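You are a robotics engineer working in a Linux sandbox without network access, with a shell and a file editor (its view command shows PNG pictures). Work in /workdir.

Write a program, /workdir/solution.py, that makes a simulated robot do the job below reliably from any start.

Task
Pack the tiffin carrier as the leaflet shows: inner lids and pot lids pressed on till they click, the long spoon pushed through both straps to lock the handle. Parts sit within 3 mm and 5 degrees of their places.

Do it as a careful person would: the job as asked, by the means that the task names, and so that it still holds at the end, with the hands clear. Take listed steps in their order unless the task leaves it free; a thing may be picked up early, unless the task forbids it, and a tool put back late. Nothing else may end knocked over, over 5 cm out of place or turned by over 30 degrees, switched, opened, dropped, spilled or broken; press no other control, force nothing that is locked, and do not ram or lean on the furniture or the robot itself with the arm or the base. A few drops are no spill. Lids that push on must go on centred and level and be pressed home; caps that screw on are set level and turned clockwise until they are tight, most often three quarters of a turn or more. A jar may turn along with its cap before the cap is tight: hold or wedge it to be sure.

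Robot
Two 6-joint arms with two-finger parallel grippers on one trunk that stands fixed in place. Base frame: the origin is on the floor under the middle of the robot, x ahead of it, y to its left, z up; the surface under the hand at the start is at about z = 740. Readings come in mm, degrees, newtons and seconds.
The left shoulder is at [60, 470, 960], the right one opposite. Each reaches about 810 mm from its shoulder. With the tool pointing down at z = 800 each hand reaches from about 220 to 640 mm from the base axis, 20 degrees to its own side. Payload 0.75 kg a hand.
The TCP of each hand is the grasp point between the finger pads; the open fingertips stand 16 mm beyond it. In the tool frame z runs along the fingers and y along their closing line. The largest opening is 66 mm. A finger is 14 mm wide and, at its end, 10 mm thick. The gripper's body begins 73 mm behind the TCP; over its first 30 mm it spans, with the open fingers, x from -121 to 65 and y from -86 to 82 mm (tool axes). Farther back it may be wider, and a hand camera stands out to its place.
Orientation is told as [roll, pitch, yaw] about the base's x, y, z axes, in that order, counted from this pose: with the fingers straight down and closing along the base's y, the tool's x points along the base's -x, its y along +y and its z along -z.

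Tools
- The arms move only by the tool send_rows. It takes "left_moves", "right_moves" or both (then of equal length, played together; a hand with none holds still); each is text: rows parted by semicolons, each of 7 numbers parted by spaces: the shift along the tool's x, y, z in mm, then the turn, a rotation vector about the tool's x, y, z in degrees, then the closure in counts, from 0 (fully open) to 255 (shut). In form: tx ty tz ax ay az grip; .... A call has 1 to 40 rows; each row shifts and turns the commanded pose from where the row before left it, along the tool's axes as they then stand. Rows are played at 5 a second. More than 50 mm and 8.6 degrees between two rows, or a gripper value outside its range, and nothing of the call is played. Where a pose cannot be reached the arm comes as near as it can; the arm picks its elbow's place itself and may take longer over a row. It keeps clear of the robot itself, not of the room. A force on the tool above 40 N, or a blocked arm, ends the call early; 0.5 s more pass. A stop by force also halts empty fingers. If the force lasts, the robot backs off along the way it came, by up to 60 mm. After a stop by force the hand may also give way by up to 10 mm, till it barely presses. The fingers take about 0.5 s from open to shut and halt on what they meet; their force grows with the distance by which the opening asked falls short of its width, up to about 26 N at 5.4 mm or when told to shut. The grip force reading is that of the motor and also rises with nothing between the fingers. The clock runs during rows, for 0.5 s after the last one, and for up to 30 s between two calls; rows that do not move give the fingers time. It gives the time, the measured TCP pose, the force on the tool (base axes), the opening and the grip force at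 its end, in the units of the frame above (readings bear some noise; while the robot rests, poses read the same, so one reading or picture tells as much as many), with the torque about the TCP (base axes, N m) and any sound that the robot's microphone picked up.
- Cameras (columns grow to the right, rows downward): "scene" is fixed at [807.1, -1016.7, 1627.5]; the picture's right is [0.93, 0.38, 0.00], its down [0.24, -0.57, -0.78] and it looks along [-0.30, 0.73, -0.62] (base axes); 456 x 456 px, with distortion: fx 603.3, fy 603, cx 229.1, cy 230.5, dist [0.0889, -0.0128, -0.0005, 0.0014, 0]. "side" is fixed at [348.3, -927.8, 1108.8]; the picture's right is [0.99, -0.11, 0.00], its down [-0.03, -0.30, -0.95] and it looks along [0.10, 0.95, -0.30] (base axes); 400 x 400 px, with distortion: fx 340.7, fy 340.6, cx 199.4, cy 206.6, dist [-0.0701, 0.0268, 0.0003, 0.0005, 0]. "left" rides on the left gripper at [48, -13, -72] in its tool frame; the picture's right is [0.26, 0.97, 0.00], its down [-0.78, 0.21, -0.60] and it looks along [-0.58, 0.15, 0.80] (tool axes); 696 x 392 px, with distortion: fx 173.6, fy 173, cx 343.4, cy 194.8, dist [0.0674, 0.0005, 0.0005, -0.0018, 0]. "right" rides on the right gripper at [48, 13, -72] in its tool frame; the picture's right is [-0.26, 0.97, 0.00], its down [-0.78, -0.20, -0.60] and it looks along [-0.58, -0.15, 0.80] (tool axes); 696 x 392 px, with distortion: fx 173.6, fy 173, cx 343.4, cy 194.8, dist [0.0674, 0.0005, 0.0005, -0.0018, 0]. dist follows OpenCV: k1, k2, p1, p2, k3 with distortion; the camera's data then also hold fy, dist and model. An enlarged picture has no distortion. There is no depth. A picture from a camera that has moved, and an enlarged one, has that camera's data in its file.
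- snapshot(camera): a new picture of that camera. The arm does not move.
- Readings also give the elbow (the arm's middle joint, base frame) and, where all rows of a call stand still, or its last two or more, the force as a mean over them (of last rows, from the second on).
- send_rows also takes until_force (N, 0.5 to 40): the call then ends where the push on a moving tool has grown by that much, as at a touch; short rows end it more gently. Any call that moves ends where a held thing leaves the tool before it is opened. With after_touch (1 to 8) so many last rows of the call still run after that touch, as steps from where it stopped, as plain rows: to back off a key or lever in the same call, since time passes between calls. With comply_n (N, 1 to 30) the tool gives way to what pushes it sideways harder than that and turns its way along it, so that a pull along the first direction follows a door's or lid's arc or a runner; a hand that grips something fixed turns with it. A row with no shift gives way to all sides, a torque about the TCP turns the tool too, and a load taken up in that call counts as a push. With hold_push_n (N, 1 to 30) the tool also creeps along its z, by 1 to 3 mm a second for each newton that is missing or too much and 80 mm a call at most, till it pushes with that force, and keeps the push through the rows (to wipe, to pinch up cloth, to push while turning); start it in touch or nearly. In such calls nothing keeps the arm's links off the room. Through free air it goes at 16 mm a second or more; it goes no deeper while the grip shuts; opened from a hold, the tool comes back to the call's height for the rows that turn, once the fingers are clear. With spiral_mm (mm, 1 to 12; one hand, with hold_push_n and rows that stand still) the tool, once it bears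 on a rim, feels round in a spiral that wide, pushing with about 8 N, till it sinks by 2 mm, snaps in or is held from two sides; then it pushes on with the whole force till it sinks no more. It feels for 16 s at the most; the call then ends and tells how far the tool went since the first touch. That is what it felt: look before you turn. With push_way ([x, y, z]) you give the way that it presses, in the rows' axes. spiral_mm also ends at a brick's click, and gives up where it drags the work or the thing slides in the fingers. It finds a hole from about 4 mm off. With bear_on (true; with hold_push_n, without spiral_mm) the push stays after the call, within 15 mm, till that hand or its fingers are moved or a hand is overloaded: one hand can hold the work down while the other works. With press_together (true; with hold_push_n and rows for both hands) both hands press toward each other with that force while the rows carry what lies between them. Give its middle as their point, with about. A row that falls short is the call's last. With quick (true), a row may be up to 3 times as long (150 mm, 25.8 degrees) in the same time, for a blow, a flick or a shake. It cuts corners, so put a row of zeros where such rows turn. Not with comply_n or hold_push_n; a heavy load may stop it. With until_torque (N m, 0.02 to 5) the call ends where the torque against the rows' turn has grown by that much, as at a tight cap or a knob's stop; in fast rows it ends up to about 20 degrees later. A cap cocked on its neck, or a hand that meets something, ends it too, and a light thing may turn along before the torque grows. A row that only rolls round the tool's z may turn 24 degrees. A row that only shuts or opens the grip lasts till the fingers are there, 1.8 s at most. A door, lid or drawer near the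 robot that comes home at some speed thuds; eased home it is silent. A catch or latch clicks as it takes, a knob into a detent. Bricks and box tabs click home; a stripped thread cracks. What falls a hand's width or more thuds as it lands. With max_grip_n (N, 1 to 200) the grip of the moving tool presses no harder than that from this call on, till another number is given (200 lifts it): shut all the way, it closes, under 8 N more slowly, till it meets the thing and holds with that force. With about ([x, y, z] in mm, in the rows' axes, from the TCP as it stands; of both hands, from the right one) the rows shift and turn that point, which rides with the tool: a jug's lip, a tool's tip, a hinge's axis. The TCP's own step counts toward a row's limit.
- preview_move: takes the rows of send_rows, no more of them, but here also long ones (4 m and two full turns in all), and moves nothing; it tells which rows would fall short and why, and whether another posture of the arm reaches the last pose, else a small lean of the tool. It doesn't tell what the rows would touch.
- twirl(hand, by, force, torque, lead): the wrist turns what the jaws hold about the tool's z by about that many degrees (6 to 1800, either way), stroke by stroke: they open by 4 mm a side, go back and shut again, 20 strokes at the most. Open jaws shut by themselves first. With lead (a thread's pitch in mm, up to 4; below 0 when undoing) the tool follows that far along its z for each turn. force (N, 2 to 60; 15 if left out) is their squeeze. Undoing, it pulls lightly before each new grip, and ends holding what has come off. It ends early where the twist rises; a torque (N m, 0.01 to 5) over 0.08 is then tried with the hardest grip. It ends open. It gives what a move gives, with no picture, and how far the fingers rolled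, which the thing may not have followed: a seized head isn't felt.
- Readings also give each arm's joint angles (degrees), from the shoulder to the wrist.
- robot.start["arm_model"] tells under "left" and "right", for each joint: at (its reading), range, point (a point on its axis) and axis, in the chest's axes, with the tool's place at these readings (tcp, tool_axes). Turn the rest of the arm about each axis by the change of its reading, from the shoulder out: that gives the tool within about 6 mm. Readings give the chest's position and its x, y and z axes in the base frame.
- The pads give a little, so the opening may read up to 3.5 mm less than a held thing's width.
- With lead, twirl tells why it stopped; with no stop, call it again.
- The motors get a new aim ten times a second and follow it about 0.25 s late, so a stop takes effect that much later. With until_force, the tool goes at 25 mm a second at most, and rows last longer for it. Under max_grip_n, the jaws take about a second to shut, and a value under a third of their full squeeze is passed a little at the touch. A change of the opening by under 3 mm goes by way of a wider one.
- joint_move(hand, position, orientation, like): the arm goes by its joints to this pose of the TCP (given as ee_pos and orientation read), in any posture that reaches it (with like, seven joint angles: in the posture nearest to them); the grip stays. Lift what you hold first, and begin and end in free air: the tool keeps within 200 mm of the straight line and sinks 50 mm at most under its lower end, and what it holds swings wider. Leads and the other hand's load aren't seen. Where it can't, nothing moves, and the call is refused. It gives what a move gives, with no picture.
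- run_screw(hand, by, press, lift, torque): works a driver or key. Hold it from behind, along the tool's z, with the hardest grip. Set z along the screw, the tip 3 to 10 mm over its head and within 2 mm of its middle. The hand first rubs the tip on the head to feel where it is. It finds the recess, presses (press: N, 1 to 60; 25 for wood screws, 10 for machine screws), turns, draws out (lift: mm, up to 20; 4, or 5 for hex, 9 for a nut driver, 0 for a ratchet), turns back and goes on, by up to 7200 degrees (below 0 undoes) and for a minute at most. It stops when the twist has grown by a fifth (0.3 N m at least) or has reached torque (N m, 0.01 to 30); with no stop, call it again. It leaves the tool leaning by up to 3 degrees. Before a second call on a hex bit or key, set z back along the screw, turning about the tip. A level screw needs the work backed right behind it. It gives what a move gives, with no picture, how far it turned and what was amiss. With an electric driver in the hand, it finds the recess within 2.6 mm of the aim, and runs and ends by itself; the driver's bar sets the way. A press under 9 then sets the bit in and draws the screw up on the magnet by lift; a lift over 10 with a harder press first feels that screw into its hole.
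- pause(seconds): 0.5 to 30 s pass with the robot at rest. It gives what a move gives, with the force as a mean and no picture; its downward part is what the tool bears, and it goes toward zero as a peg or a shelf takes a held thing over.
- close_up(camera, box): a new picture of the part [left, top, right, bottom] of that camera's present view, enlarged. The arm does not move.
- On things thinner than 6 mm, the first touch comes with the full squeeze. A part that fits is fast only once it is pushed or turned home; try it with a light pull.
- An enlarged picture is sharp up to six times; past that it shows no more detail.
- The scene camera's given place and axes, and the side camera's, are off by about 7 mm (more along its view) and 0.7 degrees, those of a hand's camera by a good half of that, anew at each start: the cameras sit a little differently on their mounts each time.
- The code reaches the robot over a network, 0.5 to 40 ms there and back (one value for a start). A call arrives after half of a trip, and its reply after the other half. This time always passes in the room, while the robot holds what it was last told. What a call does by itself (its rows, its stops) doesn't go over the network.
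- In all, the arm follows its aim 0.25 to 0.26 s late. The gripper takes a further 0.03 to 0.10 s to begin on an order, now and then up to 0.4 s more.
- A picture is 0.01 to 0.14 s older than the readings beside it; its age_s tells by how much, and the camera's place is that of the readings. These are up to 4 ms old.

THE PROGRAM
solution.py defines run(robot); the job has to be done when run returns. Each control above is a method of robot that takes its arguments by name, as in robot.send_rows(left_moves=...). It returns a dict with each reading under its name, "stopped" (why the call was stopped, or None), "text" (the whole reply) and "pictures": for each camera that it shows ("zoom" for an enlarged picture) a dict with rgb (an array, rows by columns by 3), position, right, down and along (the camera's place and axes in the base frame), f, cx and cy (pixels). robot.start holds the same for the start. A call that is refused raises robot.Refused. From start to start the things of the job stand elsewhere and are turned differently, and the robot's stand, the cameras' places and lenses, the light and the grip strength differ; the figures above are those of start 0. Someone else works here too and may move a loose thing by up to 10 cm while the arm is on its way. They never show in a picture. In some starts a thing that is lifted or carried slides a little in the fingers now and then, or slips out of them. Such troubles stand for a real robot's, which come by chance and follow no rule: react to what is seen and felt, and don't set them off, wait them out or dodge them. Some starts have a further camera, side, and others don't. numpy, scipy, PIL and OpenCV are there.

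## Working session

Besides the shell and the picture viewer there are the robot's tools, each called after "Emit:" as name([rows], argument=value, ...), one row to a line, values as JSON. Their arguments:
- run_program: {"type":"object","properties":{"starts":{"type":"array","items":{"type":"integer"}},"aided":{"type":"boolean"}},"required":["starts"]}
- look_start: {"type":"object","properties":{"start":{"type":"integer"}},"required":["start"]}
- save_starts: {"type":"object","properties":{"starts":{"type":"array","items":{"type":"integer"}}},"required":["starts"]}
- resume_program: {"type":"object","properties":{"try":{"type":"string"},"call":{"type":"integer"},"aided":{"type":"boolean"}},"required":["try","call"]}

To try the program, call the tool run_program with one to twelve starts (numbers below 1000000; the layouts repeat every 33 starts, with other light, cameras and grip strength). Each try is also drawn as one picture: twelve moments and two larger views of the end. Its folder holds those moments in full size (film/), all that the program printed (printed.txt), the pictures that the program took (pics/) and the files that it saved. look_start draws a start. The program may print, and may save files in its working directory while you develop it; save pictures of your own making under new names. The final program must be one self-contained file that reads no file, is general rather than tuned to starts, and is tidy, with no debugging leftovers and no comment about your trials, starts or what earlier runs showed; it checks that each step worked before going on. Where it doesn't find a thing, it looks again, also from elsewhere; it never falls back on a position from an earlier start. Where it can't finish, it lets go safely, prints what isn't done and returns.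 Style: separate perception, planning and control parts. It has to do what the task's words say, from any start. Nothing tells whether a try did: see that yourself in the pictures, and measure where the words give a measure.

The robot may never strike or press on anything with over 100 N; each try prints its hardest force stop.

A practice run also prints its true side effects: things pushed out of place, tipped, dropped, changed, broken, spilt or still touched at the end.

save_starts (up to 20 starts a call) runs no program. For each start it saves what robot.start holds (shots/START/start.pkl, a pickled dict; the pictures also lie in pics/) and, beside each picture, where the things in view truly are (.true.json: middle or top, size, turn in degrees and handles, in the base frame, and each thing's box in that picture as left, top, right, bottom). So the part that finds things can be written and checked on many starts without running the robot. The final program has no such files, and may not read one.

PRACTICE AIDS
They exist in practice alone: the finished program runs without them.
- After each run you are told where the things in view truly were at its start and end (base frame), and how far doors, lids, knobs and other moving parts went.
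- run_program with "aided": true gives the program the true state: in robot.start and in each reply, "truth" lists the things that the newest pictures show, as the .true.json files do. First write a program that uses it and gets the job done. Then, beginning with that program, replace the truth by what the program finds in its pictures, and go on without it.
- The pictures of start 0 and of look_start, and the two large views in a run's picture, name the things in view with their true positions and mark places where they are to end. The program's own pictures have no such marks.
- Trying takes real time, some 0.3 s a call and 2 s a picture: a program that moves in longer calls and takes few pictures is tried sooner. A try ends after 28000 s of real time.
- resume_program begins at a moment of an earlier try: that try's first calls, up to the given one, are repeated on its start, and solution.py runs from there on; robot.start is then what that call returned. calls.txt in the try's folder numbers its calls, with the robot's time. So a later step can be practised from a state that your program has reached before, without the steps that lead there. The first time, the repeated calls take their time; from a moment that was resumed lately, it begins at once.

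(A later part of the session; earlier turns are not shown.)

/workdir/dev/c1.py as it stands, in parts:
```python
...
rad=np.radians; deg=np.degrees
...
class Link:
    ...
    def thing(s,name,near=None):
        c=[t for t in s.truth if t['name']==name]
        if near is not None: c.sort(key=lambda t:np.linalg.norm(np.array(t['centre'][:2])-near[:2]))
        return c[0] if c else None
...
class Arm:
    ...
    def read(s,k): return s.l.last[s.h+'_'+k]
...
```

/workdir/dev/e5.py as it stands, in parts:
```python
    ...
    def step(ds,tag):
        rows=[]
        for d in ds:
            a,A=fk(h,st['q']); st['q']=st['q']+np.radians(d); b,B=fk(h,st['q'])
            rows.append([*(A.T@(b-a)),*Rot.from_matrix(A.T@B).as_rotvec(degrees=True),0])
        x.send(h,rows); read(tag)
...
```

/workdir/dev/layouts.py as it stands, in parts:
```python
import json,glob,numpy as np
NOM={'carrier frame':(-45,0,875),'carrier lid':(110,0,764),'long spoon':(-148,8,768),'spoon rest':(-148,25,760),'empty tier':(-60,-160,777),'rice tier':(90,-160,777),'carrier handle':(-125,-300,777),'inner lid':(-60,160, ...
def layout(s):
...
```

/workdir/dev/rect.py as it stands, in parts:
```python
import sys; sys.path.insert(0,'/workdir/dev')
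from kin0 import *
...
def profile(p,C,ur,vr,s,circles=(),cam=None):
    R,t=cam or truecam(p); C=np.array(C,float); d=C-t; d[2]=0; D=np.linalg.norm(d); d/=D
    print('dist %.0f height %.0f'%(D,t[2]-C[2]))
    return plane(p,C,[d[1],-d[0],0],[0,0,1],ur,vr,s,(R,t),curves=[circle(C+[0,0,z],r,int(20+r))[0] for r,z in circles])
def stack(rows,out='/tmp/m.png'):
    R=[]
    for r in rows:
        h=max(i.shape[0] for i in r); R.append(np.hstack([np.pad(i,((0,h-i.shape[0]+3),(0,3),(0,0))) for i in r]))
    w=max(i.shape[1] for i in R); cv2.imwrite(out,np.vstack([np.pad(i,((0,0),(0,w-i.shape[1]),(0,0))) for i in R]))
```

View /tmp/m.png

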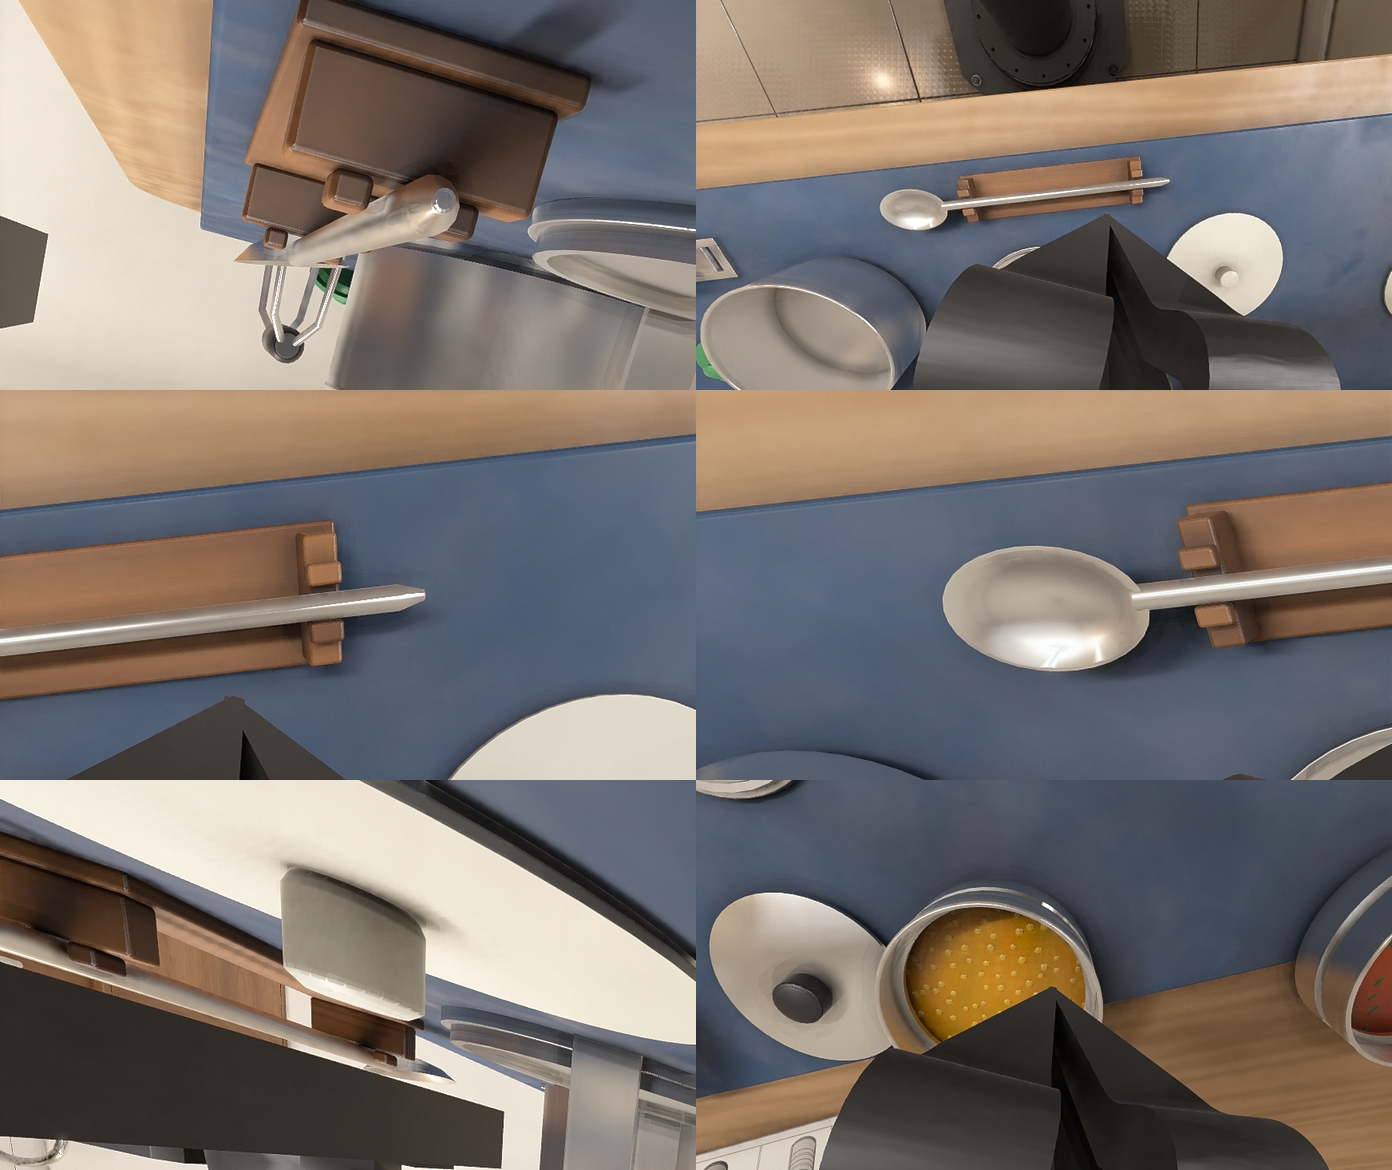

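```bash
cd /workdir; cat > src/a_geometry.py <<'E'
"""Pack the tiffin carrier in the order that its leaflet shows.

The file has five parts: geometry, the models of the things, perception (poses from the hand
cameras), planning (grasps and clear paths), and control (the arms and the job itself).
Lengths are in mm and angles in radians unless a name says degrees; poses are 4 x 4 matrices.
"""
import itertools
from dataclasses import dataclass, field
from functools import lru_cache

import cv2
import numpy as np
from numpy import degrees as deg, radians as rad
from numpy.linalg import norm
from scipy.optimize import least_squares
from scipy.spatial import ConvexHull
from scipy.spatial.transform import Rotation


# ======================================================================================
# Geometry and arm kinematics
# ======================================================================================

def pose(rotation=np.eye(3), place=(0, 0, 0)):
    T = np.eye(4)
    T[:3, :3], T[:3, 3] = rotation, place
    return T


def shift(x=0.0, y=0.0, z=0.0):
    return pose(place=(x, y, z))


def turn(axis, angle):
    """Turn(s) about the axis 'x', 'y' or 'z'; the angle may be an array."""
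    i, j = {"x": (1, 2), "y": (2, 0), "z": (0, 1)}[axis]
    T = np.tile(np.eye(4), np.shape(angle) + (1, 1))
    T[..., i, i] = T[..., j, j] = np.cos(angle)
    T[..., j, i] = np.sin(angle)
    T[..., i, j] = -np.sin(angle)
    return T


def twist(step):
    """The pose of a shift step[:3] with a rotation vector step[3:]."""
    return pose(cv2.Rodrigues(np.array(step[3:], float))[0], step[:3])


def untwist(T):
    return np.r_[T[:3, 3], Rotation.from_matrix(T[:3, :3]).as_rotvec()]


def inv(T):
    return pose(T[:3, :3].T, -T[:3, :3].T @ T[:3, 3])


def apply(T, points):
    return np.asarray(points) @ T[:3, :3].T + T[:3, 3]


def unit(v):
    return v / (norm(v, axis=-1, keepdims=True) + 1e-12)


def wrap(angle):
    return (angle + np.pi) % (2 * np.pi) - np.pi


def yaw_of(T):
    return np.arctan2(T[1, 0], T[0, 0])


def lean_of(T):
    """The angle between a pose's z and the vertical."""
    return np.arccos(np.clip(T[2, 2], -1, 1))


def upright(T):
    return shift(*T[:3, 3]) @ turn("z", yaw_of(T))


def at(T, place):
    """The pose T with its origin put at another place."""
    return pose(T[:3, :3], place)


DOWN = np.diag([-1.0, 1.0, -1.0, 1.0])
SHOULDER = {"left": np.array([60.0, 470.0, 960.0]), "right": np.array([60.0, -470.0, 960.0])}
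UPPER_ARM, UPPER_ARM_BEND, FOREARM, HAND = np.hypot(300, 60), np.arctan2(60, 300), 300.0, 200.0
FINGERTIP = 16.0


def tool(heading, tilt, lean=0.0):
    """A tool pointing down, tilted ahead about its closing line and leaned sideways."""
    return turn("z", heading) @ turn("x", lean) @ turn("y", -tilt) @ DOWN


def elbow_of(side, q):
    q = np.asarray(q)
    upper = turn("z", q[..., 0]) @ turn("y", q[..., 1] + UPPER_ARM_BEND)
    return SHOULDER[side] + UPPER_ARM * upper[..., :3, 2]


def forward(side, q):
    """Tool pose(s) of joint angles."""
    q = np.asarray(q)
    forearm = turn("z", q[..., 0]) @ turn("y", q[..., 1] + q[..., 2])
    T = forearm @ turn("z", q[..., 3]) @ turn("y", q[..., 4]) @ turn("z", q[..., 5])
    T[..., :3, 3] = elbow_of(side, q) + FOREARM * forearm[..., :3, 2] + HAND * T[..., :3, 2]
    return T


def wrist_of(T):
    return T[..., :3, 3] - HAND * T[..., :3, 2]


def inverse(side, T):
    """Joint angles (elbow up) of tool pose(s); the arm stretches towards what is too far."""
    w = wrist_of(T) - SHOULDER[side]
    d = norm(w, axis=-1)
    raised = np.arccos(np.clip((UPPER_ARM**2 + d**2 - FOREARM**2) / (2 * UPPER_ARM * d), -1, 1))
    bent = np.arccos(np.clip((d**2 - UPPER_ARM**2 - FOREARM**2) / (2 * UPPER_ARM * FOREARM), -1, 1))
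    q0 = np.arctan2(w[..., 1], w[..., 0])
    q1 = np.arctan2(np.hypot(w[..., 0], w[..., 1]), w[..., 2]) - raised - UPPER_ARM_BEND
    q2 = bent + UPPER_ARM_BEND
    M = np.swapaxes(turn("z", q0) @ turn("y", q1 + q2), -1, -2) @ T
    return np.stack([q0, q1, q2, np.arctan2(M[..., 1, 2], M[..., 0, 2]),
                     np.arccos(np.clip(M[..., 2, 2], -1, 1)),
                     np.arctan2(M[..., 2, 1], -M[..., 2, 0])], -1)


def blend(A, B, fractions):
    """Poses on the straight way from A to B."""
    f = np.asarray(fractions, float)[:, None]
    w = Rotation.from_matrix(B[:3, :3] @ A[:3, :3].T).as_rotvec()
    T = np.tile(np.eye(4), (len(f), 1, 1))
    T[:, :3, :3] = Rotation.from_rotvec(f * w).as_matrix() @ A[:3, :3]
    T[:, :3, 3] = A[:3, 3] + f * (B[:3, 3] - A[:3, 3])
    return T


def separation(A, B):
    """Distance and angle between two poses."""
    cosine = (np.trace(A[:3, :3].T @ B[:3, :3]) - 1) / 2
    return norm(A[:3, 3] - B[:3, 3]), np.arccos(np.clip(cosine, -1, 1))


def densify(poses, step, angle):
    """The poses with others between them, no more than step and angle apart."""
    out = [poses[0][None]]
    for A, B in zip(poses[:-1], poses[1:]):
        d, a = separation(A, B)
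        n = int(max(1, np.ceil(d / step), np.ceil(a / angle)))
        out.append(blend(A, B, np.arange(1, n + 1) / n))
    return np.concatenate(out)


def ring(radius, z, count):
    a = (np.arange(count) + 0.5) * 2 * np.pi / count
    return np.stack([radius * np.cos(a), radius * np.sin(a), np.full(count, float(z))], 1)


def box(xs, ys, zs):
    return np.array(list(itertools.product(xs, ys, zs)), float)


class Hull:
    """A convex body."""

    def __init__(self, corners):
        hull = ConvexHull(np.asarray(corners, float))
        self.corners = hull.points[hull.vertices]
        self.planes = np.unique(hull.equations.round(4), axis=0).astype(np.float32)

    def distance(self, points):
        """A lower bound of the points' distances; below zero inside."""
        return (points @ self.planes[:, :3].T + self.planes[:, 3]).max(-1)

    def hides(self, eye, points):
        """Which points have the body between them and the eye."""
        at_eye = self.planes[:, :3] @ eye + self.planes[:, 3]
        rate = (points - eye) @ self.planes[:, :3].T
        with np.errstate(divide="ignore", invalid="ignore"):
            crossing = -at_eye / rate
        enter = np.where(rate < 0, crossing, 0).max(1)
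        leave = np.where(rate >= 0, crossing, 1).min(1)
        return np.maximum(enter, 0) < np.minimum(leave, 1)
E
cat > src/b_things.py <<'E'


# ======================================================================================
# The things: sizes, bodies and grasps
# ======================================================================================
# A round thing has its origin under its middle. The frame's, the handle's and the spoon's x
# runs along the line through the two straps, towards the spoon's bowl.

BOARD_TOP, TABLE_TOP = 750.0, 740.0
BOARD_HALF = np.array([430.0, 175.0])
STRAP_AT, STRAP_HALF, STRAP_TOP, STRAP_HOLE = 61.5, 9.0, 250.0, 236.0
FRAME_FLOOR, TIER_PITCH, TIER_HEIGHT, TIER_FLOOR, TIER_LEDGE = 3.0, 49.0, 54.0, 2.0, 30.0
POT_AT, POT_HEIGHT, POT_PLUG = 26.7, 25.0, 3.0
LID_PLUG, LID_HEIGHT = 4.0, 28.0
HANDLE_GRIP = 46.0
SPOON_TIP, SPOON_BOWL, SPOON_HOME = -100.0, 78.0, 22.0


def lathe(profile, spacing=7.0):
    """Points on the surface that a profile of (radius, z) sweeps about z."""
    points = []
    for a, b in zip(np.array(profile[:-1], float), np.array(profile[1:], float)):
        for f in np.linspace(0, 1, int(norm(b - a) / (1.6 * spacing)) + 2):
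            r, z = a + f * (b - a)
            points.append(ring(r, z, int(2 * np.pi * r / spacing) + 4))
    return np.unique(np.concatenate(points).round(2), axis=0)


def span(a, b, spacing=6.0):
    return np.linspace(a, b, int(abs(b - a) / spacing) + 2)


def drum(*levels):
    """The convex body through circles of (radius, z)."""
    return Hull(np.concatenate([ring(r, z, 20) for r, z in levels]))


@dataclass(eq=False)
class Grasp:
    """The tool's pose in the thing's axes, and the openings before, in and after the hold."""
    pose: np.ndarray
    open_to: float
    width: float
    free_at: float
    cost: float = 0.0


def fingertips_at(place, tilt, heading=0.0, lean=0.0):
    """The tool pose whose fingertips' lowest corner is level with the place."""
    return shift(*place) @ shift(z=6 * abs(np.sin(tilt))) @ tool(heading, tilt, lean) @ shift(z=-FINGERTIP)


TILTS = rad([-30, -15, 0, 10, 20, 30, 40, 50])


def tilt_cost(tilt):
    return 2.5 * tilt**2 - 3.0 * min(tilt, 0)


def rim_grasps(radius, z, open_to, free_at):
    return [Grasp(fingertips_at((radius, 0, z), tilt, heading) @ shift(), open_to, 3.0, free_at, tilt_cost(tilt))
            for tilt in TILTS for heading in rad([90, -90])]


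def middle_grasps(z, width, open_to, free_at, reach=5.0):
    """Grasps across a round thing's axis, which crosses the pads `reach` behind their tips."""
    return [Grasp(shift(x=reach * np.sin(tilt)) @ fingertips_at((0, 0, z), tilt), open_to, width, free_at,
                  tilt_cost(tilt)) for tilt in TILTS]


def bar_grasps(place, width, open_to, free_at, leans):
    return [Grasp(shift(*place) @ tool(np.pi, tilt, lean) @ shift(z=-6), open_to, width, free_at,
                  tilt_cost(tilt) + 6 * lean**2)
            for tilt in rad([-30, -15, 0, 10, 20, 30, 40, 50, 60]) for lean in rad(leans)]


@dataclass(eq=False)
class Shape:
    """`turns` is the number of turns about z under which it looks the same (0: all)."""
    cloud: np.ndarray
    hulls: list
    height: float
    radius: float
    grasps: list = field(default_factory=list)
    turns: int = 0

    def symmetries(self):
        count = self.turns or 24
        return turn("z", np.arange(count) * 2 * np.pi / count)


def tier_shape():
    return Shape(lathe([(54, 0), (58, 5), (58, 54)]), [drum((54, 0), (58.5, 5), (58.5, 54))], 54, 58.5,
                 rim_grasps(57.0, 38.0, 22, 14))


def knob_lid_shape(radius, rim_top, dome_top, knob, top):
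    cloud = lathe([(radius, 0), (radius, rim_top), (knob, dome_top), (knob, top), (0, top)])
    hulls = [drum((radius, 0), (radius, rim_top), (knob, dome_top)), drum((knob, dome_top), (knob, top))]
    return Shape(cloud, hulls, top, radius, middle_grasps(dome_top + 2.5, 2 * knob, 2 * knob + 20, 2 * knob + 10))


def pot_shape():
    return Shape(lathe([(22.2, 0), (24.5, 25)], 5), [drum((22.2, 0), (24.5, 25))], 25, 24.5,
                 middle_grasps(14, 48, 66, 53, reach=9))


def frame_shape():
    straps = [box(x + np.array([-1.5, 1.5]), [-9, 0, 9], span(7, STRAP_TOP)) for x in (-STRAP_AT, STRAP_AT)]
    hulls = [Hull(box([x - 1.5, x + 1.5], [-9, 9], [0, STRAP_TOP])) for x in (-STRAP_AT, STRAP_AT)]
    return Shape(np.concatenate(straps + [lathe([(61, 3), (58, 7)])]), hulls, STRAP_TOP, 63, turns=2)


def handle_shape():
    cloud = np.concatenate([box(span(-71, 71), [-16, 0, 16], [3]), box([-46, 46], [-13, 13], span(3, 36)),
                            box(span(-38, 38), [-7, 7], [40, 53])])
    hulls = [Hull(box([-71, 71], [-16, 16], [0, 3])), Hull(box([-33, 33], [-8, 8], [38, 54]))]
    return Shape(cloud, hulls, 54, 73, bar_grasps((0, 0, HANDLE_GRIP), 16, 40, 28, [-30, -15, 0, 15, 30]), turns=2)


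def spoon_shape():
    bowl = ring(1, 0, 20) * [22, 15, 0] + [SPOON_BOWL, 0, 0]
    cloud = np.concatenate([box(span(SPOON_TIP, 56), [-3, 3], [3]), bowl])
    hulls = [Hull(box([SPOON_TIP, 56], [-3, 3], [-3, 3])), Hull(np.r_[bowl, [[SPOON_BOWL, 0, -6]]])]
    return Shape(cloud, hulls, 6, 100, bar_grasps((SPOON_BOWL, 0, 0), 30, 50, 42, [0]), turns=1)


def rest_shape():
    cloud = np.concatenate([box(span(-66, 66), [-17, 0, 17], [4]), box([-64, -56, 56, 64], span(-15, 15), [20])])
    return Shape(cloud, [Hull(box([-66, 66], [-17, 17], [0, 4]))], 20, 68, turns=2)


SHAPES = {
    "frame": frame_shape(), "tier": tier_shape(), "pot": pot_shape(), "handle": handle_shape(),
    "inner lid": knob_lid_shape(53.5, 2, 2, 8, 17), "pot lid": knob_lid_shape(24.5, 6, 6, 7, 20),
    "carrier lid": knob_lid_shape(58, 6.5, 13.5, 14, LID_HEIGHT), "spoon": spoon_shape(), "rest": rest_shape(),
}


@dataclass(eq=False)
class Thing:
    name: str
    kind: str
    pose: np.ndarray
    packed: bool = False

    @property
    def shape(self):
        return SHAPES[self.kind]

    @property
    def place(self):
        return self.pose[:3, 3]

    def cloud(self):
        return apply(self.pose, self.shape.cloud)


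@dataclass
class Step:
    """One step of the leaflet: a thing and its seat in the frame's axes."""
    name: str
    kind: str
    seat: np.ndarray
    clicks: bool = False


def leaflet():
    rice, dal, rasam, empty = FRAME_FLOOR + TIER_PITCH * np.arange(4)
    pots = empty + TIER_FLOOR
    pot_lids = pots + POT_HEIGHT - POT_PLUG
    lid = empty + TIER_HEIGHT - LID_PLUG
    return [
        Step("rice tier", "tier", shift(z=rice)),
        Step("dal tier", "tier", shift(z=dal)),
        Step("dal tier's inner lid", "inner lid", shift(z=dal + TIER_LEDGE), clicks=True),
        Step("rasam tier", "tier", shift(z=rasam)),
        Step("rasam tier's inner lid", "inner lid", shift(z=rasam + TIER_LEDGE), clicks=True),
        Step("empty tier", "tier", shift(z=empty)),
        Step("cashew pot", "pot", shift(POT_AT, 0, pots)),
        Step("spice pot", "pot", shift(-POT_AT, 0, pots)),
        Step("cashew pot's lid", "pot lid", shift(POT_AT, 0, pot_lids), clicks=True),
        Step("spice pot's lid", "pot lid", shift(-POT_AT, 0, pot_lids), clicks=True),
        Step("carrier lid", "carrier lid", shift(z=lid)),
        Step("handle", "handle", shift(z=lid + LID_HEIGHT)),
        Step("spoon", "spoon", shift(SPOON_HOME, 0, STRAP_HOLE)),
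    ]


@lru_cache(maxsize=None)
def finger_hulls(opening):
    """The two fingers, in the tool's axes."""
    levels = [(FINGERTIP, 6, 0, 3), (0, 11, 0, 10), (-30, 22, 3, 21), (-50, 30, 5, 27), (-73, 26, 5, 28)]
    corners = np.concatenate([box([-w, w], [opening / 2 + a, opening / 2 + b], [z]) for z, w, a, b in levels])
    return [Hull(corners), Hull(corners * [1, -1, 1])]


@lru_cache(maxsize=None)
def body_hulls(side):
    """The gripper's rail, motor and two cameras, in the tool's axes."""
    camera_y = 13 if side == "right" else -13
    return [Hull(box([-36, 30], [-79, 79], [-100, -73])), Hull(box([-40, 24], [-30, 30], [-200, -100])),
            Hull(box([-120, -38], [-27, 27], [-146, -97])),
            Hull(box([20, 66], [camera_y - 15, camera_y + 15], [-98, -70]))]
E
cat > src/d_planning.py <<'E'


# ======================================================================================
# Planning
# ======================================================================================

JOINT_LOW = rad([-120, -95, 36, -120, 18, -163])
JOINT_HIGH = rad([120, 66, 165, 120, 118, 163])
AMPLE = 14.0
UNREACHABLE = -99.0


def joint_margin(side, poses):
    """How far inside their limits the joints stay, in degrees."""
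    q = inverse(side, poses)
    return deg(np.minimum(q - JOINT_LOW, JOINT_HIGH - q)).min(-1)


def nearest_to_hulls(poses, cloud, hulls):
    """For each pose of the hulls, the distance to the cloud, up to AMPLE."""
    nearest = np.full(len(poses), AMPLE)
    corners = np.concatenate([hull.corners for hull in hulls])
    low, high = corners.min(0) - AMPLE, corners.max(0) + AMPLE
    middles = poses[:, :3, :3] @ ((low + high) / 2) + poses[:, :3, 3]
    reach = norm(high - low) / 2
    cloud = cloud[((cloud > middles.min(0) - reach) & (cloud < middles.max(0) + reach)).all(1)]
    local = (cloud.astype(np.float32) - poses[:, None, :3, 3].astype(np.float32)) @ poses[:, :3, :3].astype(np.float32)
    which, index = np.nonzero(((local > low) & (local < high)).all(2))
    if len(which):
        np.minimum.at(nearest, which, np.min([hull.distance(local[which, index]) for hull in hulls], axis=0))
    return nearest


def lowest(poses, hulls):
    corners = np.concatenate([hull.corners for hull in hulls])
    return (poses[:, 2, :3] @ corners.T).min(1) + poses[:, 2, 3]


class Room:
    """Answers how much room a hand, and what it holds, has among the things."""

    def __init__(self, things, fixtures, touched=None):
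        self.cloud = np.concatenate([thing.cloud() for thing in things if thing is not touched] + [fixtures])
        self.all = self.cloud if touched is None else np.concatenate([self.cloud, touched.cloud()])
        self.tall = self.cloud[self.cloud[:, 2] > BOARD_TOP + 80][::3]

    def for_hand(self, side, poses, opening):
        """Clearance at each pose; the fingers may touch the thing that is to be touched."""
        room = np.full(len(poses), UNREACHABLE)
        ok = joint_margin(side, poses) > 0
        if ok.any():
            T, fingers, body = poses[ok], finger_hulls(round(opening)), body_hulls(side)
            room[ok] = np.min([nearest_to_hulls(T, self.cloud, fingers), nearest_to_hulls(T, self.all, body),
                               lowest(T, body) - BOARD_TOP, lowest(T, fingers) - TABLE_TOP,
                               self.for_forearm(side, T)], axis=0)
        return room

    def for_forearm(self, side, poses):
        wrist = wrist_of(poses)[:, None]
        along = elbow_of(side, inverse(side, poses))[:, None] - wrist
        f = np.clip(((self.tall - wrist) * along).sum(2) / FOREARM**2, 0, 1)
        return norm(self.tall - wrist - f[..., None] * along, axis=2).min(1) - 45

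    def for_thing(self, shape, poses):
        return np.minimum(nearest_to_hulls(poses, self.cloud, shape.hulls), lowest(poses, shape.hulls) - BOARD_TOP)


def merit(side, room, poses):
    """Rates ways (last axis) by their least clearance and by how easy they are on the arm."""
    q = inverse(side, poses)
    strain = np.maximum(0, 62 - deg(q[..., 2])).max(-1) / 8 + np.maximum(0, 35 - deg(q[..., 4])).max(-1) / 8
    least = room.min(-1)
    return np.where(least > 0, 6 * np.log1p(np.maximum(least, 0)) - strain - 0.4 * q[..., -1, 5]**2, UNREACHABLE)


BACK_OFF = 70.0
ENTRY = 130.0


def approaches(grasped):
    """The tool's way to grasp poses, along its own axis."""
    return grasped[:, None] @ np.array([shift(z=-d) for d in (BACK_OFF, 45, 20, 0)])


def entry_ways(step, frame):
    """The ways of a thing to its seat, as shifts from the seat in the base frame."""
    if step.kind == "spoon":
        return [np.outer([175, 130, 80, 40, 0], frame[:3, 0])]
    above = STRAP_TOP + 25 - step.seat[2, 3]
    if step.kind == "handle":
        return [np.outer([above, above / 2, 0], [0, 0, 1])]
    rise = {"tier": 20, "carrier lid": 18, "inner lid": 38, "pot": 64, "pot lid": 44}[step.kind]
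    rise = max(rise, 68 - step.seat[2, 3])
    ways = [np.r_[np.outer([ENTRY, 95, 60, 30, 0], sign * frame[:3, 1]) + [0, 0, rise],
                  np.outer([rise * 0.6, rise * 0.3, 0], [0, 0, 1])] for sign in (-1, 1)]
    return ways


def shifted(poses, way):
    """Each pose moved by each shift of a way."""
    out = np.repeat(poses[:, None], len(way), axis=1)
    out[..., :3, 3] += way
    return out


def rate_picks(room, side, thing, grasp):
    grasped = thing.pose @ thing.shape.symmetries() @ grasp.pose
    ways = np.concatenate([shifted(grasped, np.outer([60, 30], [0, 0, 1])), approaches(grasped)], axis=1)
    clearance = room.for_hand(side, ways.reshape(-1, 4, 4), grasp.open_to).reshape(ways.shape[:2])
    return grasped, merit(side, clearance, ways)


def rate_places(room, side, shape, seat, hold, opening, way):
    """Rates the turns of a thing on its seat, for a hold (the tool's pose in the thing's axes)."""
    seated = seat @ shape.symmetries() @ hold
    ways = shifted(seated, way)
    clearance = room.for_hand(side, ways.reshape(-1, 4, 4), opening).reshape(ways.shape[:2])
    rating = merit(side, clearance, ways)
    start = room.for_thing(shape, shifted(seat[None], way[:1])[0])[0]
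    return seated, rating - (AMPLE - start) / 2


@dataclass
class Plan:
    side: str
    grasp: Grasp
    pick: np.ndarray
    place: np.ndarray
    way: np.ndarray
    rating: float


def plan_transfers(room, thing, seat, ways, sides=("left", "right")):
    """Plans to take a thing to a seat with one hand, best first."""
    plans = []
    for side, grasp in itertools.product(sides, thing.shape.grasps):
        picks, pick_ratings = rate_picks(room, side, thing, grasp)
        if pick_ratings.max() <= UNREACHABLE:
            continue
        for way in ways:
            places, place_ratings = rate_places(room, side, thing.shape, seat, grasp.pose, grasp.free_at, way)
            swing = np.abs(inverse(side, picks)[:, None, 5] - inverse(side, places)[None, :, 5])
            total = pick_ratings[:, None] + place_ratings - grasp.cost - 0.5 * swing
            i, j = np.unravel_index(total.argmax(), total.shape)
            if min(pick_ratings[i], place_ratings[j]) > UNREACHABLE / 2:
                plans.append(Plan(side, grasp, picks[i], places[j], way, total[i, j]))
    return sorted(plans, key=lambda plan: -plan.rating)
E
cat > dev/truthworld.py <<'E'
KIND={'carrier frame':'frame','carrier handle':'handle','long spoon':'spoon','spoon rest':'rest','inner lid':'inner lid','pot lid':'pot lid','carrier lid':'carrier lid'}
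NAME={'spice powder pot':'spice pot','carrier frame':'frame','carrier handle':'handle','long spoon':'spoon','spoon rest':'rest'}
def true_pose(t,board):
    n=t['name']; k=KIND.get(n) or n.split()[-1]; c=np.array(t['centre'],float); T=turn('z',rad(t.get('yaw',0)))
    if k=='spoon': return k,shift(*c)@T
    if t.get('tilt'):
        d=(c[:2]-board[:2]); e=np.abs(d)-[175,430]; i=e.argmax(); o=np.zeros(3); o[i]=np.sign(d[i])
        T=twist(np.r_[0,0,0,np.cross([0,0,1],o)*rad(t['tilt'])])@T
    return k,shift(*c)@T@shift(z=-SHAPES[k].height/2)
def true_things(truth):
    b=[t for t in truth if t['name']=='blue board'][0]; board=np.array(b['centre']); out=[]
    for t in truth:
        if t is b: continue
        k,T=true_pose(t,board); out.append(Thing(NAME.get(t['name'],t['name']),k,T))
    return out,shift(*board[:2],750)@turn('z',rad(b['yaw']))
E
cat > dev/plan_test.py <<'E'
import sys,time; sys.path.insert(0,'/workdir/dev')
from layouts import layout
exec(''.join(open(f).read() for f in ['src/a_geometry.py','src/b_things.py','src/d_planning.py','dev/truthworld.py']))
def descr(side,T):
    y=T[:3,1]; h=np.arctan2(-y[0],y[1]); M=turn('z',-h)@T
    return 'h%d t%d l%d q3=%d'%(deg(h),deg(np.arcsin(M[0,2])),deg(np.arcsin(M[2,1])),deg(inverse(side,T)[2]))
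for s in map(int,sys.argv[1:]):
    things,board=true_things(layout(s)); fr=[t for t in things if t.kind=='frame'][0]
    if fr.pose[:2,0]@(SHOULDER['right']-fr.place)[:2]<0: fr.pose=fr.pose@turn('z',np.pi)
    fix=box([140],span(-600,600,20),[833])
    print('layout',s,fr.place)
    for st in leaflet():
        t0=time.time()
        th=[t for t in things if not t.packed and t.kind==st.kind and (t.name==st.name or 'lid' in st.kind)][0]
        seat=fr.pose@st.seat; room=Room(things,fix,th)
        P=plan_transfers(room,th,seat,entry_ways(st,fr.pose))
        if P:
            p=P[0]; 
            if st.kind=='pot lid': pass
            print('  %-22s %s %.1f pick %s %.0f| place %s %.1f rel %s way %s  %.1fs'%(st.name,p.side[0],p.rating,descr(p.side,p.pick),room.for_hand(p.side,p.pick[None],p.grasp.open_to)[0],descr(p.side,p.place),room.for_hand(p.side,shifted(p.place[None],p.way)[0],p.grasp.free_at).min(),(p.place[:2,3]-seat[:2,3]).round(),p.way[0].round(),time.time()-t0))
        else: print('  ',st.name,'NONE')
        th.pose=seat; th.packed=True
E
python3 dev/plan_test.py 0 1 23
```

```text
layout 0 [415.  20. 750.]
  rice tier              r 29.4 pick h90 t0 l0 q3=62 13| place h104 t0 l0 q3=54 14.0 rel [-55. -15.] way [-130.   -0.   65.]  0.9s
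  dal tier               l 30.5 pick h-95 t0 l0 q3=58 14| place h-105 t0 l0 q3=66 14.0 rel [-55.  15.] way [-130.   -0.   20.]  0.8s
  dal tier's inner lid   l 23.0 pick h0 t39 l0 q3=119 14| place h0 t39 l0 q3=79 6.1 rel [-7.  0.] way [-130.   -0.   38.]  0.7s
  rasam tier             l 32.1 pick h-5 t19 l0 q3=74 14| place h-45 t20 l0 q3=70 14.0 rel [-44. -36.] way [-130.   -0.   20.]  0.5s
  rasam tier's inner lid l 24.2 pick h-33 t10 l0 q3=122 14| place h-75 t10 l0 q3=57 4.8 rel [-0.  2.] way [-130.   -0.   38.]  0.3s
  empty tier             r 29.8 pick h90 t10 l0 q3=106 14| place h104 t10 l0 q3=50 14.0 rel [-54. -17.] way [-130.   -0.   20.]  1.2s
   cashew pot NONE
   spice pot NONE
  cashew pot's lid       r 20.4 pick h-90 t-11 l0 q3=127 14| place h90 t20 l0 q3=57 2.8 rel [ 0. -4.] way [-130.   -0.   44.]  0.6s
  spice pot's lid        r 26.4 pick h90 t29 l0 q3=113 14| place h74 t29 l0 q3=59 10.2 rel [-1. -5.] way [-130.   -0.   44.]  0.4s
  carrier lid            l 28.1 pick h-75 t40 l0 q3=49 13| place h-90 t39 l0 q3=78 14.0 rel [0. 7.] way [-130.   -0.   18.]  0.3s
  handle                 r 26.7 pick h-90 t29 l-29 q3=90 14| place h90 t29 l-29 q3=73 14.0 rel [-3. -3.] way [ 0.  0. 47.]  0.3s
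  spoon                  r 28.9 pick h90 t29 l0 q3=107 14| place h90 t29 l0 q3=80 14.0 rel [  0. -81.] way [   0. -175.    0.]  0.1s
layout 1 [465. 120. 750.]
  rice tier              r 24.8 pick h90 t50 l0 q3=60 14| place h44 t50 l0 q3=50 14.0 rel [-49.  32.] way [-130.   -0.   65.]  0.3s
  dal tier               l 28.0 pick h10 t32 l1 q3=59 14| place h44 t39 l0 q3=83 14.0 rel [-48.  33.] way [-130.   -0.   20.]  0.5s
  dal tier's inner lid   l 22.1 pick h14 t-29 l0 q3=73 14| place h180 t-29 l0 q3=90 5.2 rel [-6.  0.] way [-130.   -0.   38.]  1.1s
  rasam tier             l 32.2 pick h-10 t20 l0 q3=86 14| place h-45 t20 l0 q3=86 14.0 rel [-44. -36.] way [-130.   -0.   20.]  0.8s
  rasam tier's inner lid l 24.6 pick h-31 t10 l0 q3=133 14| place h-75 t10 l0 q3=71 4.8 rel [-0.  2.] way [-130.   -0.   38.]  0.7s
  empty tier             l 31.4 pick h-59 t29 l0 q3=69 14| place h-45 t29 l0 q3=93 14.0 rel [-46. -35.] way [-130.   -0.   20.]  1.3s
   cashew pot NONE
   spice pot NONE
   cashew pot's lid NONE
   spice pot's lid NONE
   carrier lid NONE
  handle                 l 24.5 pick h-90 t50 l14 q3=49 14| place h-90 t50 l14 q3=92 14.0 rel [-1.  5.] way [ 0.  0. 47.]  0.3s
  spoon                  r 27.5 pick h90 t39 l0 q3=82 14| place h90 t39 l0 q3=50 14.0 rel [  0. -82.] way [   0. -175.    0.]  0.1s
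layout 23 [426.  -2. 750.]
  rice tier              r 28.3 pick h0 t10 l0 q3=69 14| place h-2 t10 l0 q3=70 7.5 rel [ -5. -57.] way [  -5. -130.   65.]  1.3s
  dal tier               l 28.5 pick h28 t10 l0 q3=59 14| place h-2 t10 l0 q3=66 9.1 rel [-1. 57.] way [  5. 130.  20.]  0.7s
  dal tier's inner lid   l 23.6 pick h-105 t39 l0 q3=106 14| place h-92 t40 l0 q3=79 6.1 rel [0. 7.] way [  5. 130.  38.]  0.5s
  rasam tier             l 31.7 pick h-29 t19 l0 q3=93 14| place h-47 t20 l0 q3=66 14.0 rel [38. 43.] way [  5. 130.  20.]  0.5s
  rasam tier's inner lid l 23.3 pick h55 t-29 l0 q3=120 14| place h87 t-30 l0 q3=68 6.4 rel [0. 5.] way [  5. 130.  38.]  0.3s
  empty tier             r 31.0 pick h75 t20 l0 q3=95 14| place h42 t20 l0 q3=62 14.0 rel [ 35. -45.] way [  -5. -130.   20.]  1.2s
   cashew pot NONE
   spice pot NONE
  cashew pot's lid       r 20.7 pick h75 t30 l0 q3=111 14| place h117 t29 l0 q3=53 4.1 rel [ 3. -5.] way [  -5. -130.   44.]  0.4s
  spice pot's lid        r 24.3 pick h-30 t20 l0 q3=110 14| place h27 t20 l0 q3=49 7.6 rel [-3. -2.] way [  -5. -130.   44.]  0.4s
  carrier lid            l 29.8 pick h-68 t39 l0 q3=61 13| place h-77 t39 l0 q3=77 14.0 rel [-2.  7.] way [  5. 130.  18.]  0.3s
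  handle                 r 27.8 pick h90 t19 l29 q3=111 14| place h-2 t20 l29 q3=70 14.0 rel [-2. -3.] way [ 0.  0. 47.]  0.2s
  spoon                  r 25.6 pick h90 t39 l0 q3=112 14| place h-2 t40 l0 q3=70 14.0 rel [-82.   3.] way [-175.    6.    0.]  0.1s
```

```bash
cd /workdir; python3 - <<'E'
s=open('src/b_things.py').read()
s=s.replace("middle_grasps(14, 48, 66, 53, reach=9))","rim_grasps(23.0, 15.0, 16, 9))")
s=s.replace("TILTS = rad([-30, -15, 0, 10, 20, 30, 40, 50])","TILTS = rad([-30, -15, 0, 10, 20, 30, 40, 50, 58])")
s=s.replace("tilt, heading) @ shift(), open_to","tilt, heading), open_to")
open('src/b_things.py','w').write(s)
s=open('src/d_planning.py').read()
s=s.replace("[120, 66, 165","[120, 67, 165")
open('src/d_planning.py','w').write(s)
E
(python3 dev/plan_test.py $(seq 0 16) > /tmp/p1.txt &  python3 dev/plan_test.py $(seq 17 32) > /tmp/p2.txt; wait); cat /tmp/p1.txt /tmp/p2.txt | awk '/^layout/{l=$0;next} {r=substr($0,28,5)+0; if (r<20) print substr(l,7), substr($0,1,125)}' | cut -c1-150 | head -70; grep "pot  " /tmp/p1.txt | head -6
```

```text
 1 [465. 120. 750.]    cashew pot NONE
 1 [465. 120. 750.]    spice pot NONE
 1 [465. 120. 750.]    cashew pot's lid NONE
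 1 [465. 120. 750.]    spice pot's lid NONE
 1 [465. 120. 750.]   carrier lid            l 18.3 pick h-91 t50 l0 q3=46 4| place h-14 t50 l0 q3=102 14.0 rel [-8.  2.] way [-130.   -0.   18.]
 2 [460. -27. 750.]    carrier lid NONE
 4 [465. 120. 750.]    cashew pot NONE
 4 [465. 120. 750.]    cashew pot's lid NONE
 4 [465. 120. 750.]    spice pot's lid NONE
 5 [465.  70. 750.]    cashew pot NONE
 5 [465.  70. 750.]    spice pot NONE
 5 [465.  70. 750.]    cashew pot's lid NONE
 5 [465.  70. 750.]    spice pot's lid NONE
 6 [465.  70. 750.]    cashew pot NONE
 6 [465.  70. 750.]    spice pot NONE
 6 [465.  70. 750.]    cashew pot's lid NONE
 6 [465.  70. 750.]    spice pot's lid NONE
 7 [465.  20. 750.]    cashew pot NONE
 7 [465.  20. 750.]    spice pot NONE
 7 [465.  20. 750.]    cashew pot's lid NONE
 7 [465.  20. 750.]   spice pot's lid        r 14.7 pick h74 t29 l0 q3=107 14| place h60 t29 l0 q3=47 1.0 rel [-3. -5.] way [-130.   -0.   44.]  
 7 [465.  20. 750.]    carrier lid NONE
 8 [415. -80. 750.]   rasam tier's inner lid l 16.1 pick h48 t39 l0 q3=119 14| place h-14 t40 l0 q3=51 2.1 rel [-7.  2.] way [-130.   -0.   38.] 
 17 [415.  70. 750.]    cashew pot NONE
 17 [415.  70. 750.]    spice pot NONE
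 17 [415.  70. 750.]    cashew pot's lid NONE
 17 [415.  70. 750.]    spice pot's lid NONE
 19 [465.  70. 750.]    cashew pot NONE
 19 [465.  70. 750.]    spice pot NONE
 19 [465.  70. 750.]    cashew pot's lid NONE
 19 [465.  70. 750.]    spice pot's lid NONE
 22 [422.  78. 750.]    cashew pot NONE
 22 [422.  78. 750.]    spice pot NONE
 22 [422.  78. 750.]    cashew pot's lid NONE
 22 [422.  78. 750.]    spice pot's lid NONE
 23 [426.  -2. 750.]   spice pot              r 14.2 pick h-20 t20 l0 q3=103 14| place h12 t20 l0 q3=55 0.4 rel [ -0. -24.] way [  -5. -130.   64.
 24 [415.  20. 750.]   spice pot              r 19.6 pick h76 t29 l0 q3=118 14| place h90 t29 l0 q3=62 2.6 rel [-23.  -8.] way [-130.   -0.   64.]
 26 [415.  20. 750.]   spice pot              r 18.6 pick h93 t29 l0 q3=136 14| place h90 t29 l0 q3=62 2.6 rel [-23.  -8.] way [-130.   -0.   64.]
 27 [415.  70. 750.]    cashew pot NONE
 27 [415.  70. 750.]    spice pot NONE
 27 [415.  70. 750.]    cashew pot's lid NONE
 27 [415.  70. 750.]    spice pot's lid NONE
 28 [465.  70. 750.]    cashew pot NONE
 28 [465.  70. 750.]    spice pot NONE
 28 [465.  70. 750.]    cashew pot's lid NONE
 28 [465.  70. 750.]    spice pot's lid NONE
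 29 [415.  20. 750.]   spice pot              r 19.7 pick h89 t29 l0 q3=107 14| place h90 t29 l0 q3=62 2.6 rel [-23.  -8.] way [-130.   -0.   64.]
 30 [465. -30. 750.]    carrier lid NONE
 32 [415.  70. 750.]    cashew pot NONE
 32 [415.  70. 750.]    cashew pot's lid NONE
 32 [415.  70. 750.]    spice pot's lid NONE
  cashew pot             r 22.9 pick h-32 t19 l0 q3=98 14| place h15 t20 l0 q3=52 5.1 rel [-11.  21.] way [-130.   -0.   64.]  1.0s
  spice pot              r 20.2 pick h75 t29 l0 q3=103 14| place h90 t29 l0 q3=62 2.6 rel [-23.  -8.] way [-130.   -0.   64.]  0.7s
  cashew pot             r 24.6 pick h-13 t20 l0 q3=85 14| place h15 t20 l0 q3=59 5.1 rel [-11.  21.] way [-130.   -0.   64.]  1.5s
  spice pot              r 22.1 pick h48 t20 l0 q3=74 14| place h90 t20 l0 q3=50 4.2 rel [-23.  -5.] way [-130.   -0.   64.]  1.2s
  cashew pot             r 22.1 pick h-54 t19 l0 q3=85 14| place h15 t20 l0 q3=52 5.1 rel [-11.  21.] way [-130.   -0.   64.]  1.2s
  spice pot              r 20.2 pick h75 t29 l0 q3=103 14| place h90 t29 l0 q3=62 2.6 rel [-23.  -8.] way [-130.   -0.   64.]  1.1sTraceback (most recent call last):
  File "/workdir/dev/plan_test.py", line 8, in <module>
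    things,board=true_things(layout(s)); fr=[t for t in things if t.kind=='frame'][0]
                 ~~~~~~~~~~~^^^^^^^^^^^
  File "<string>", line 552, in true_things
  File "<string>", line 547, in true_pose
KeyError: 't-shirt'
```

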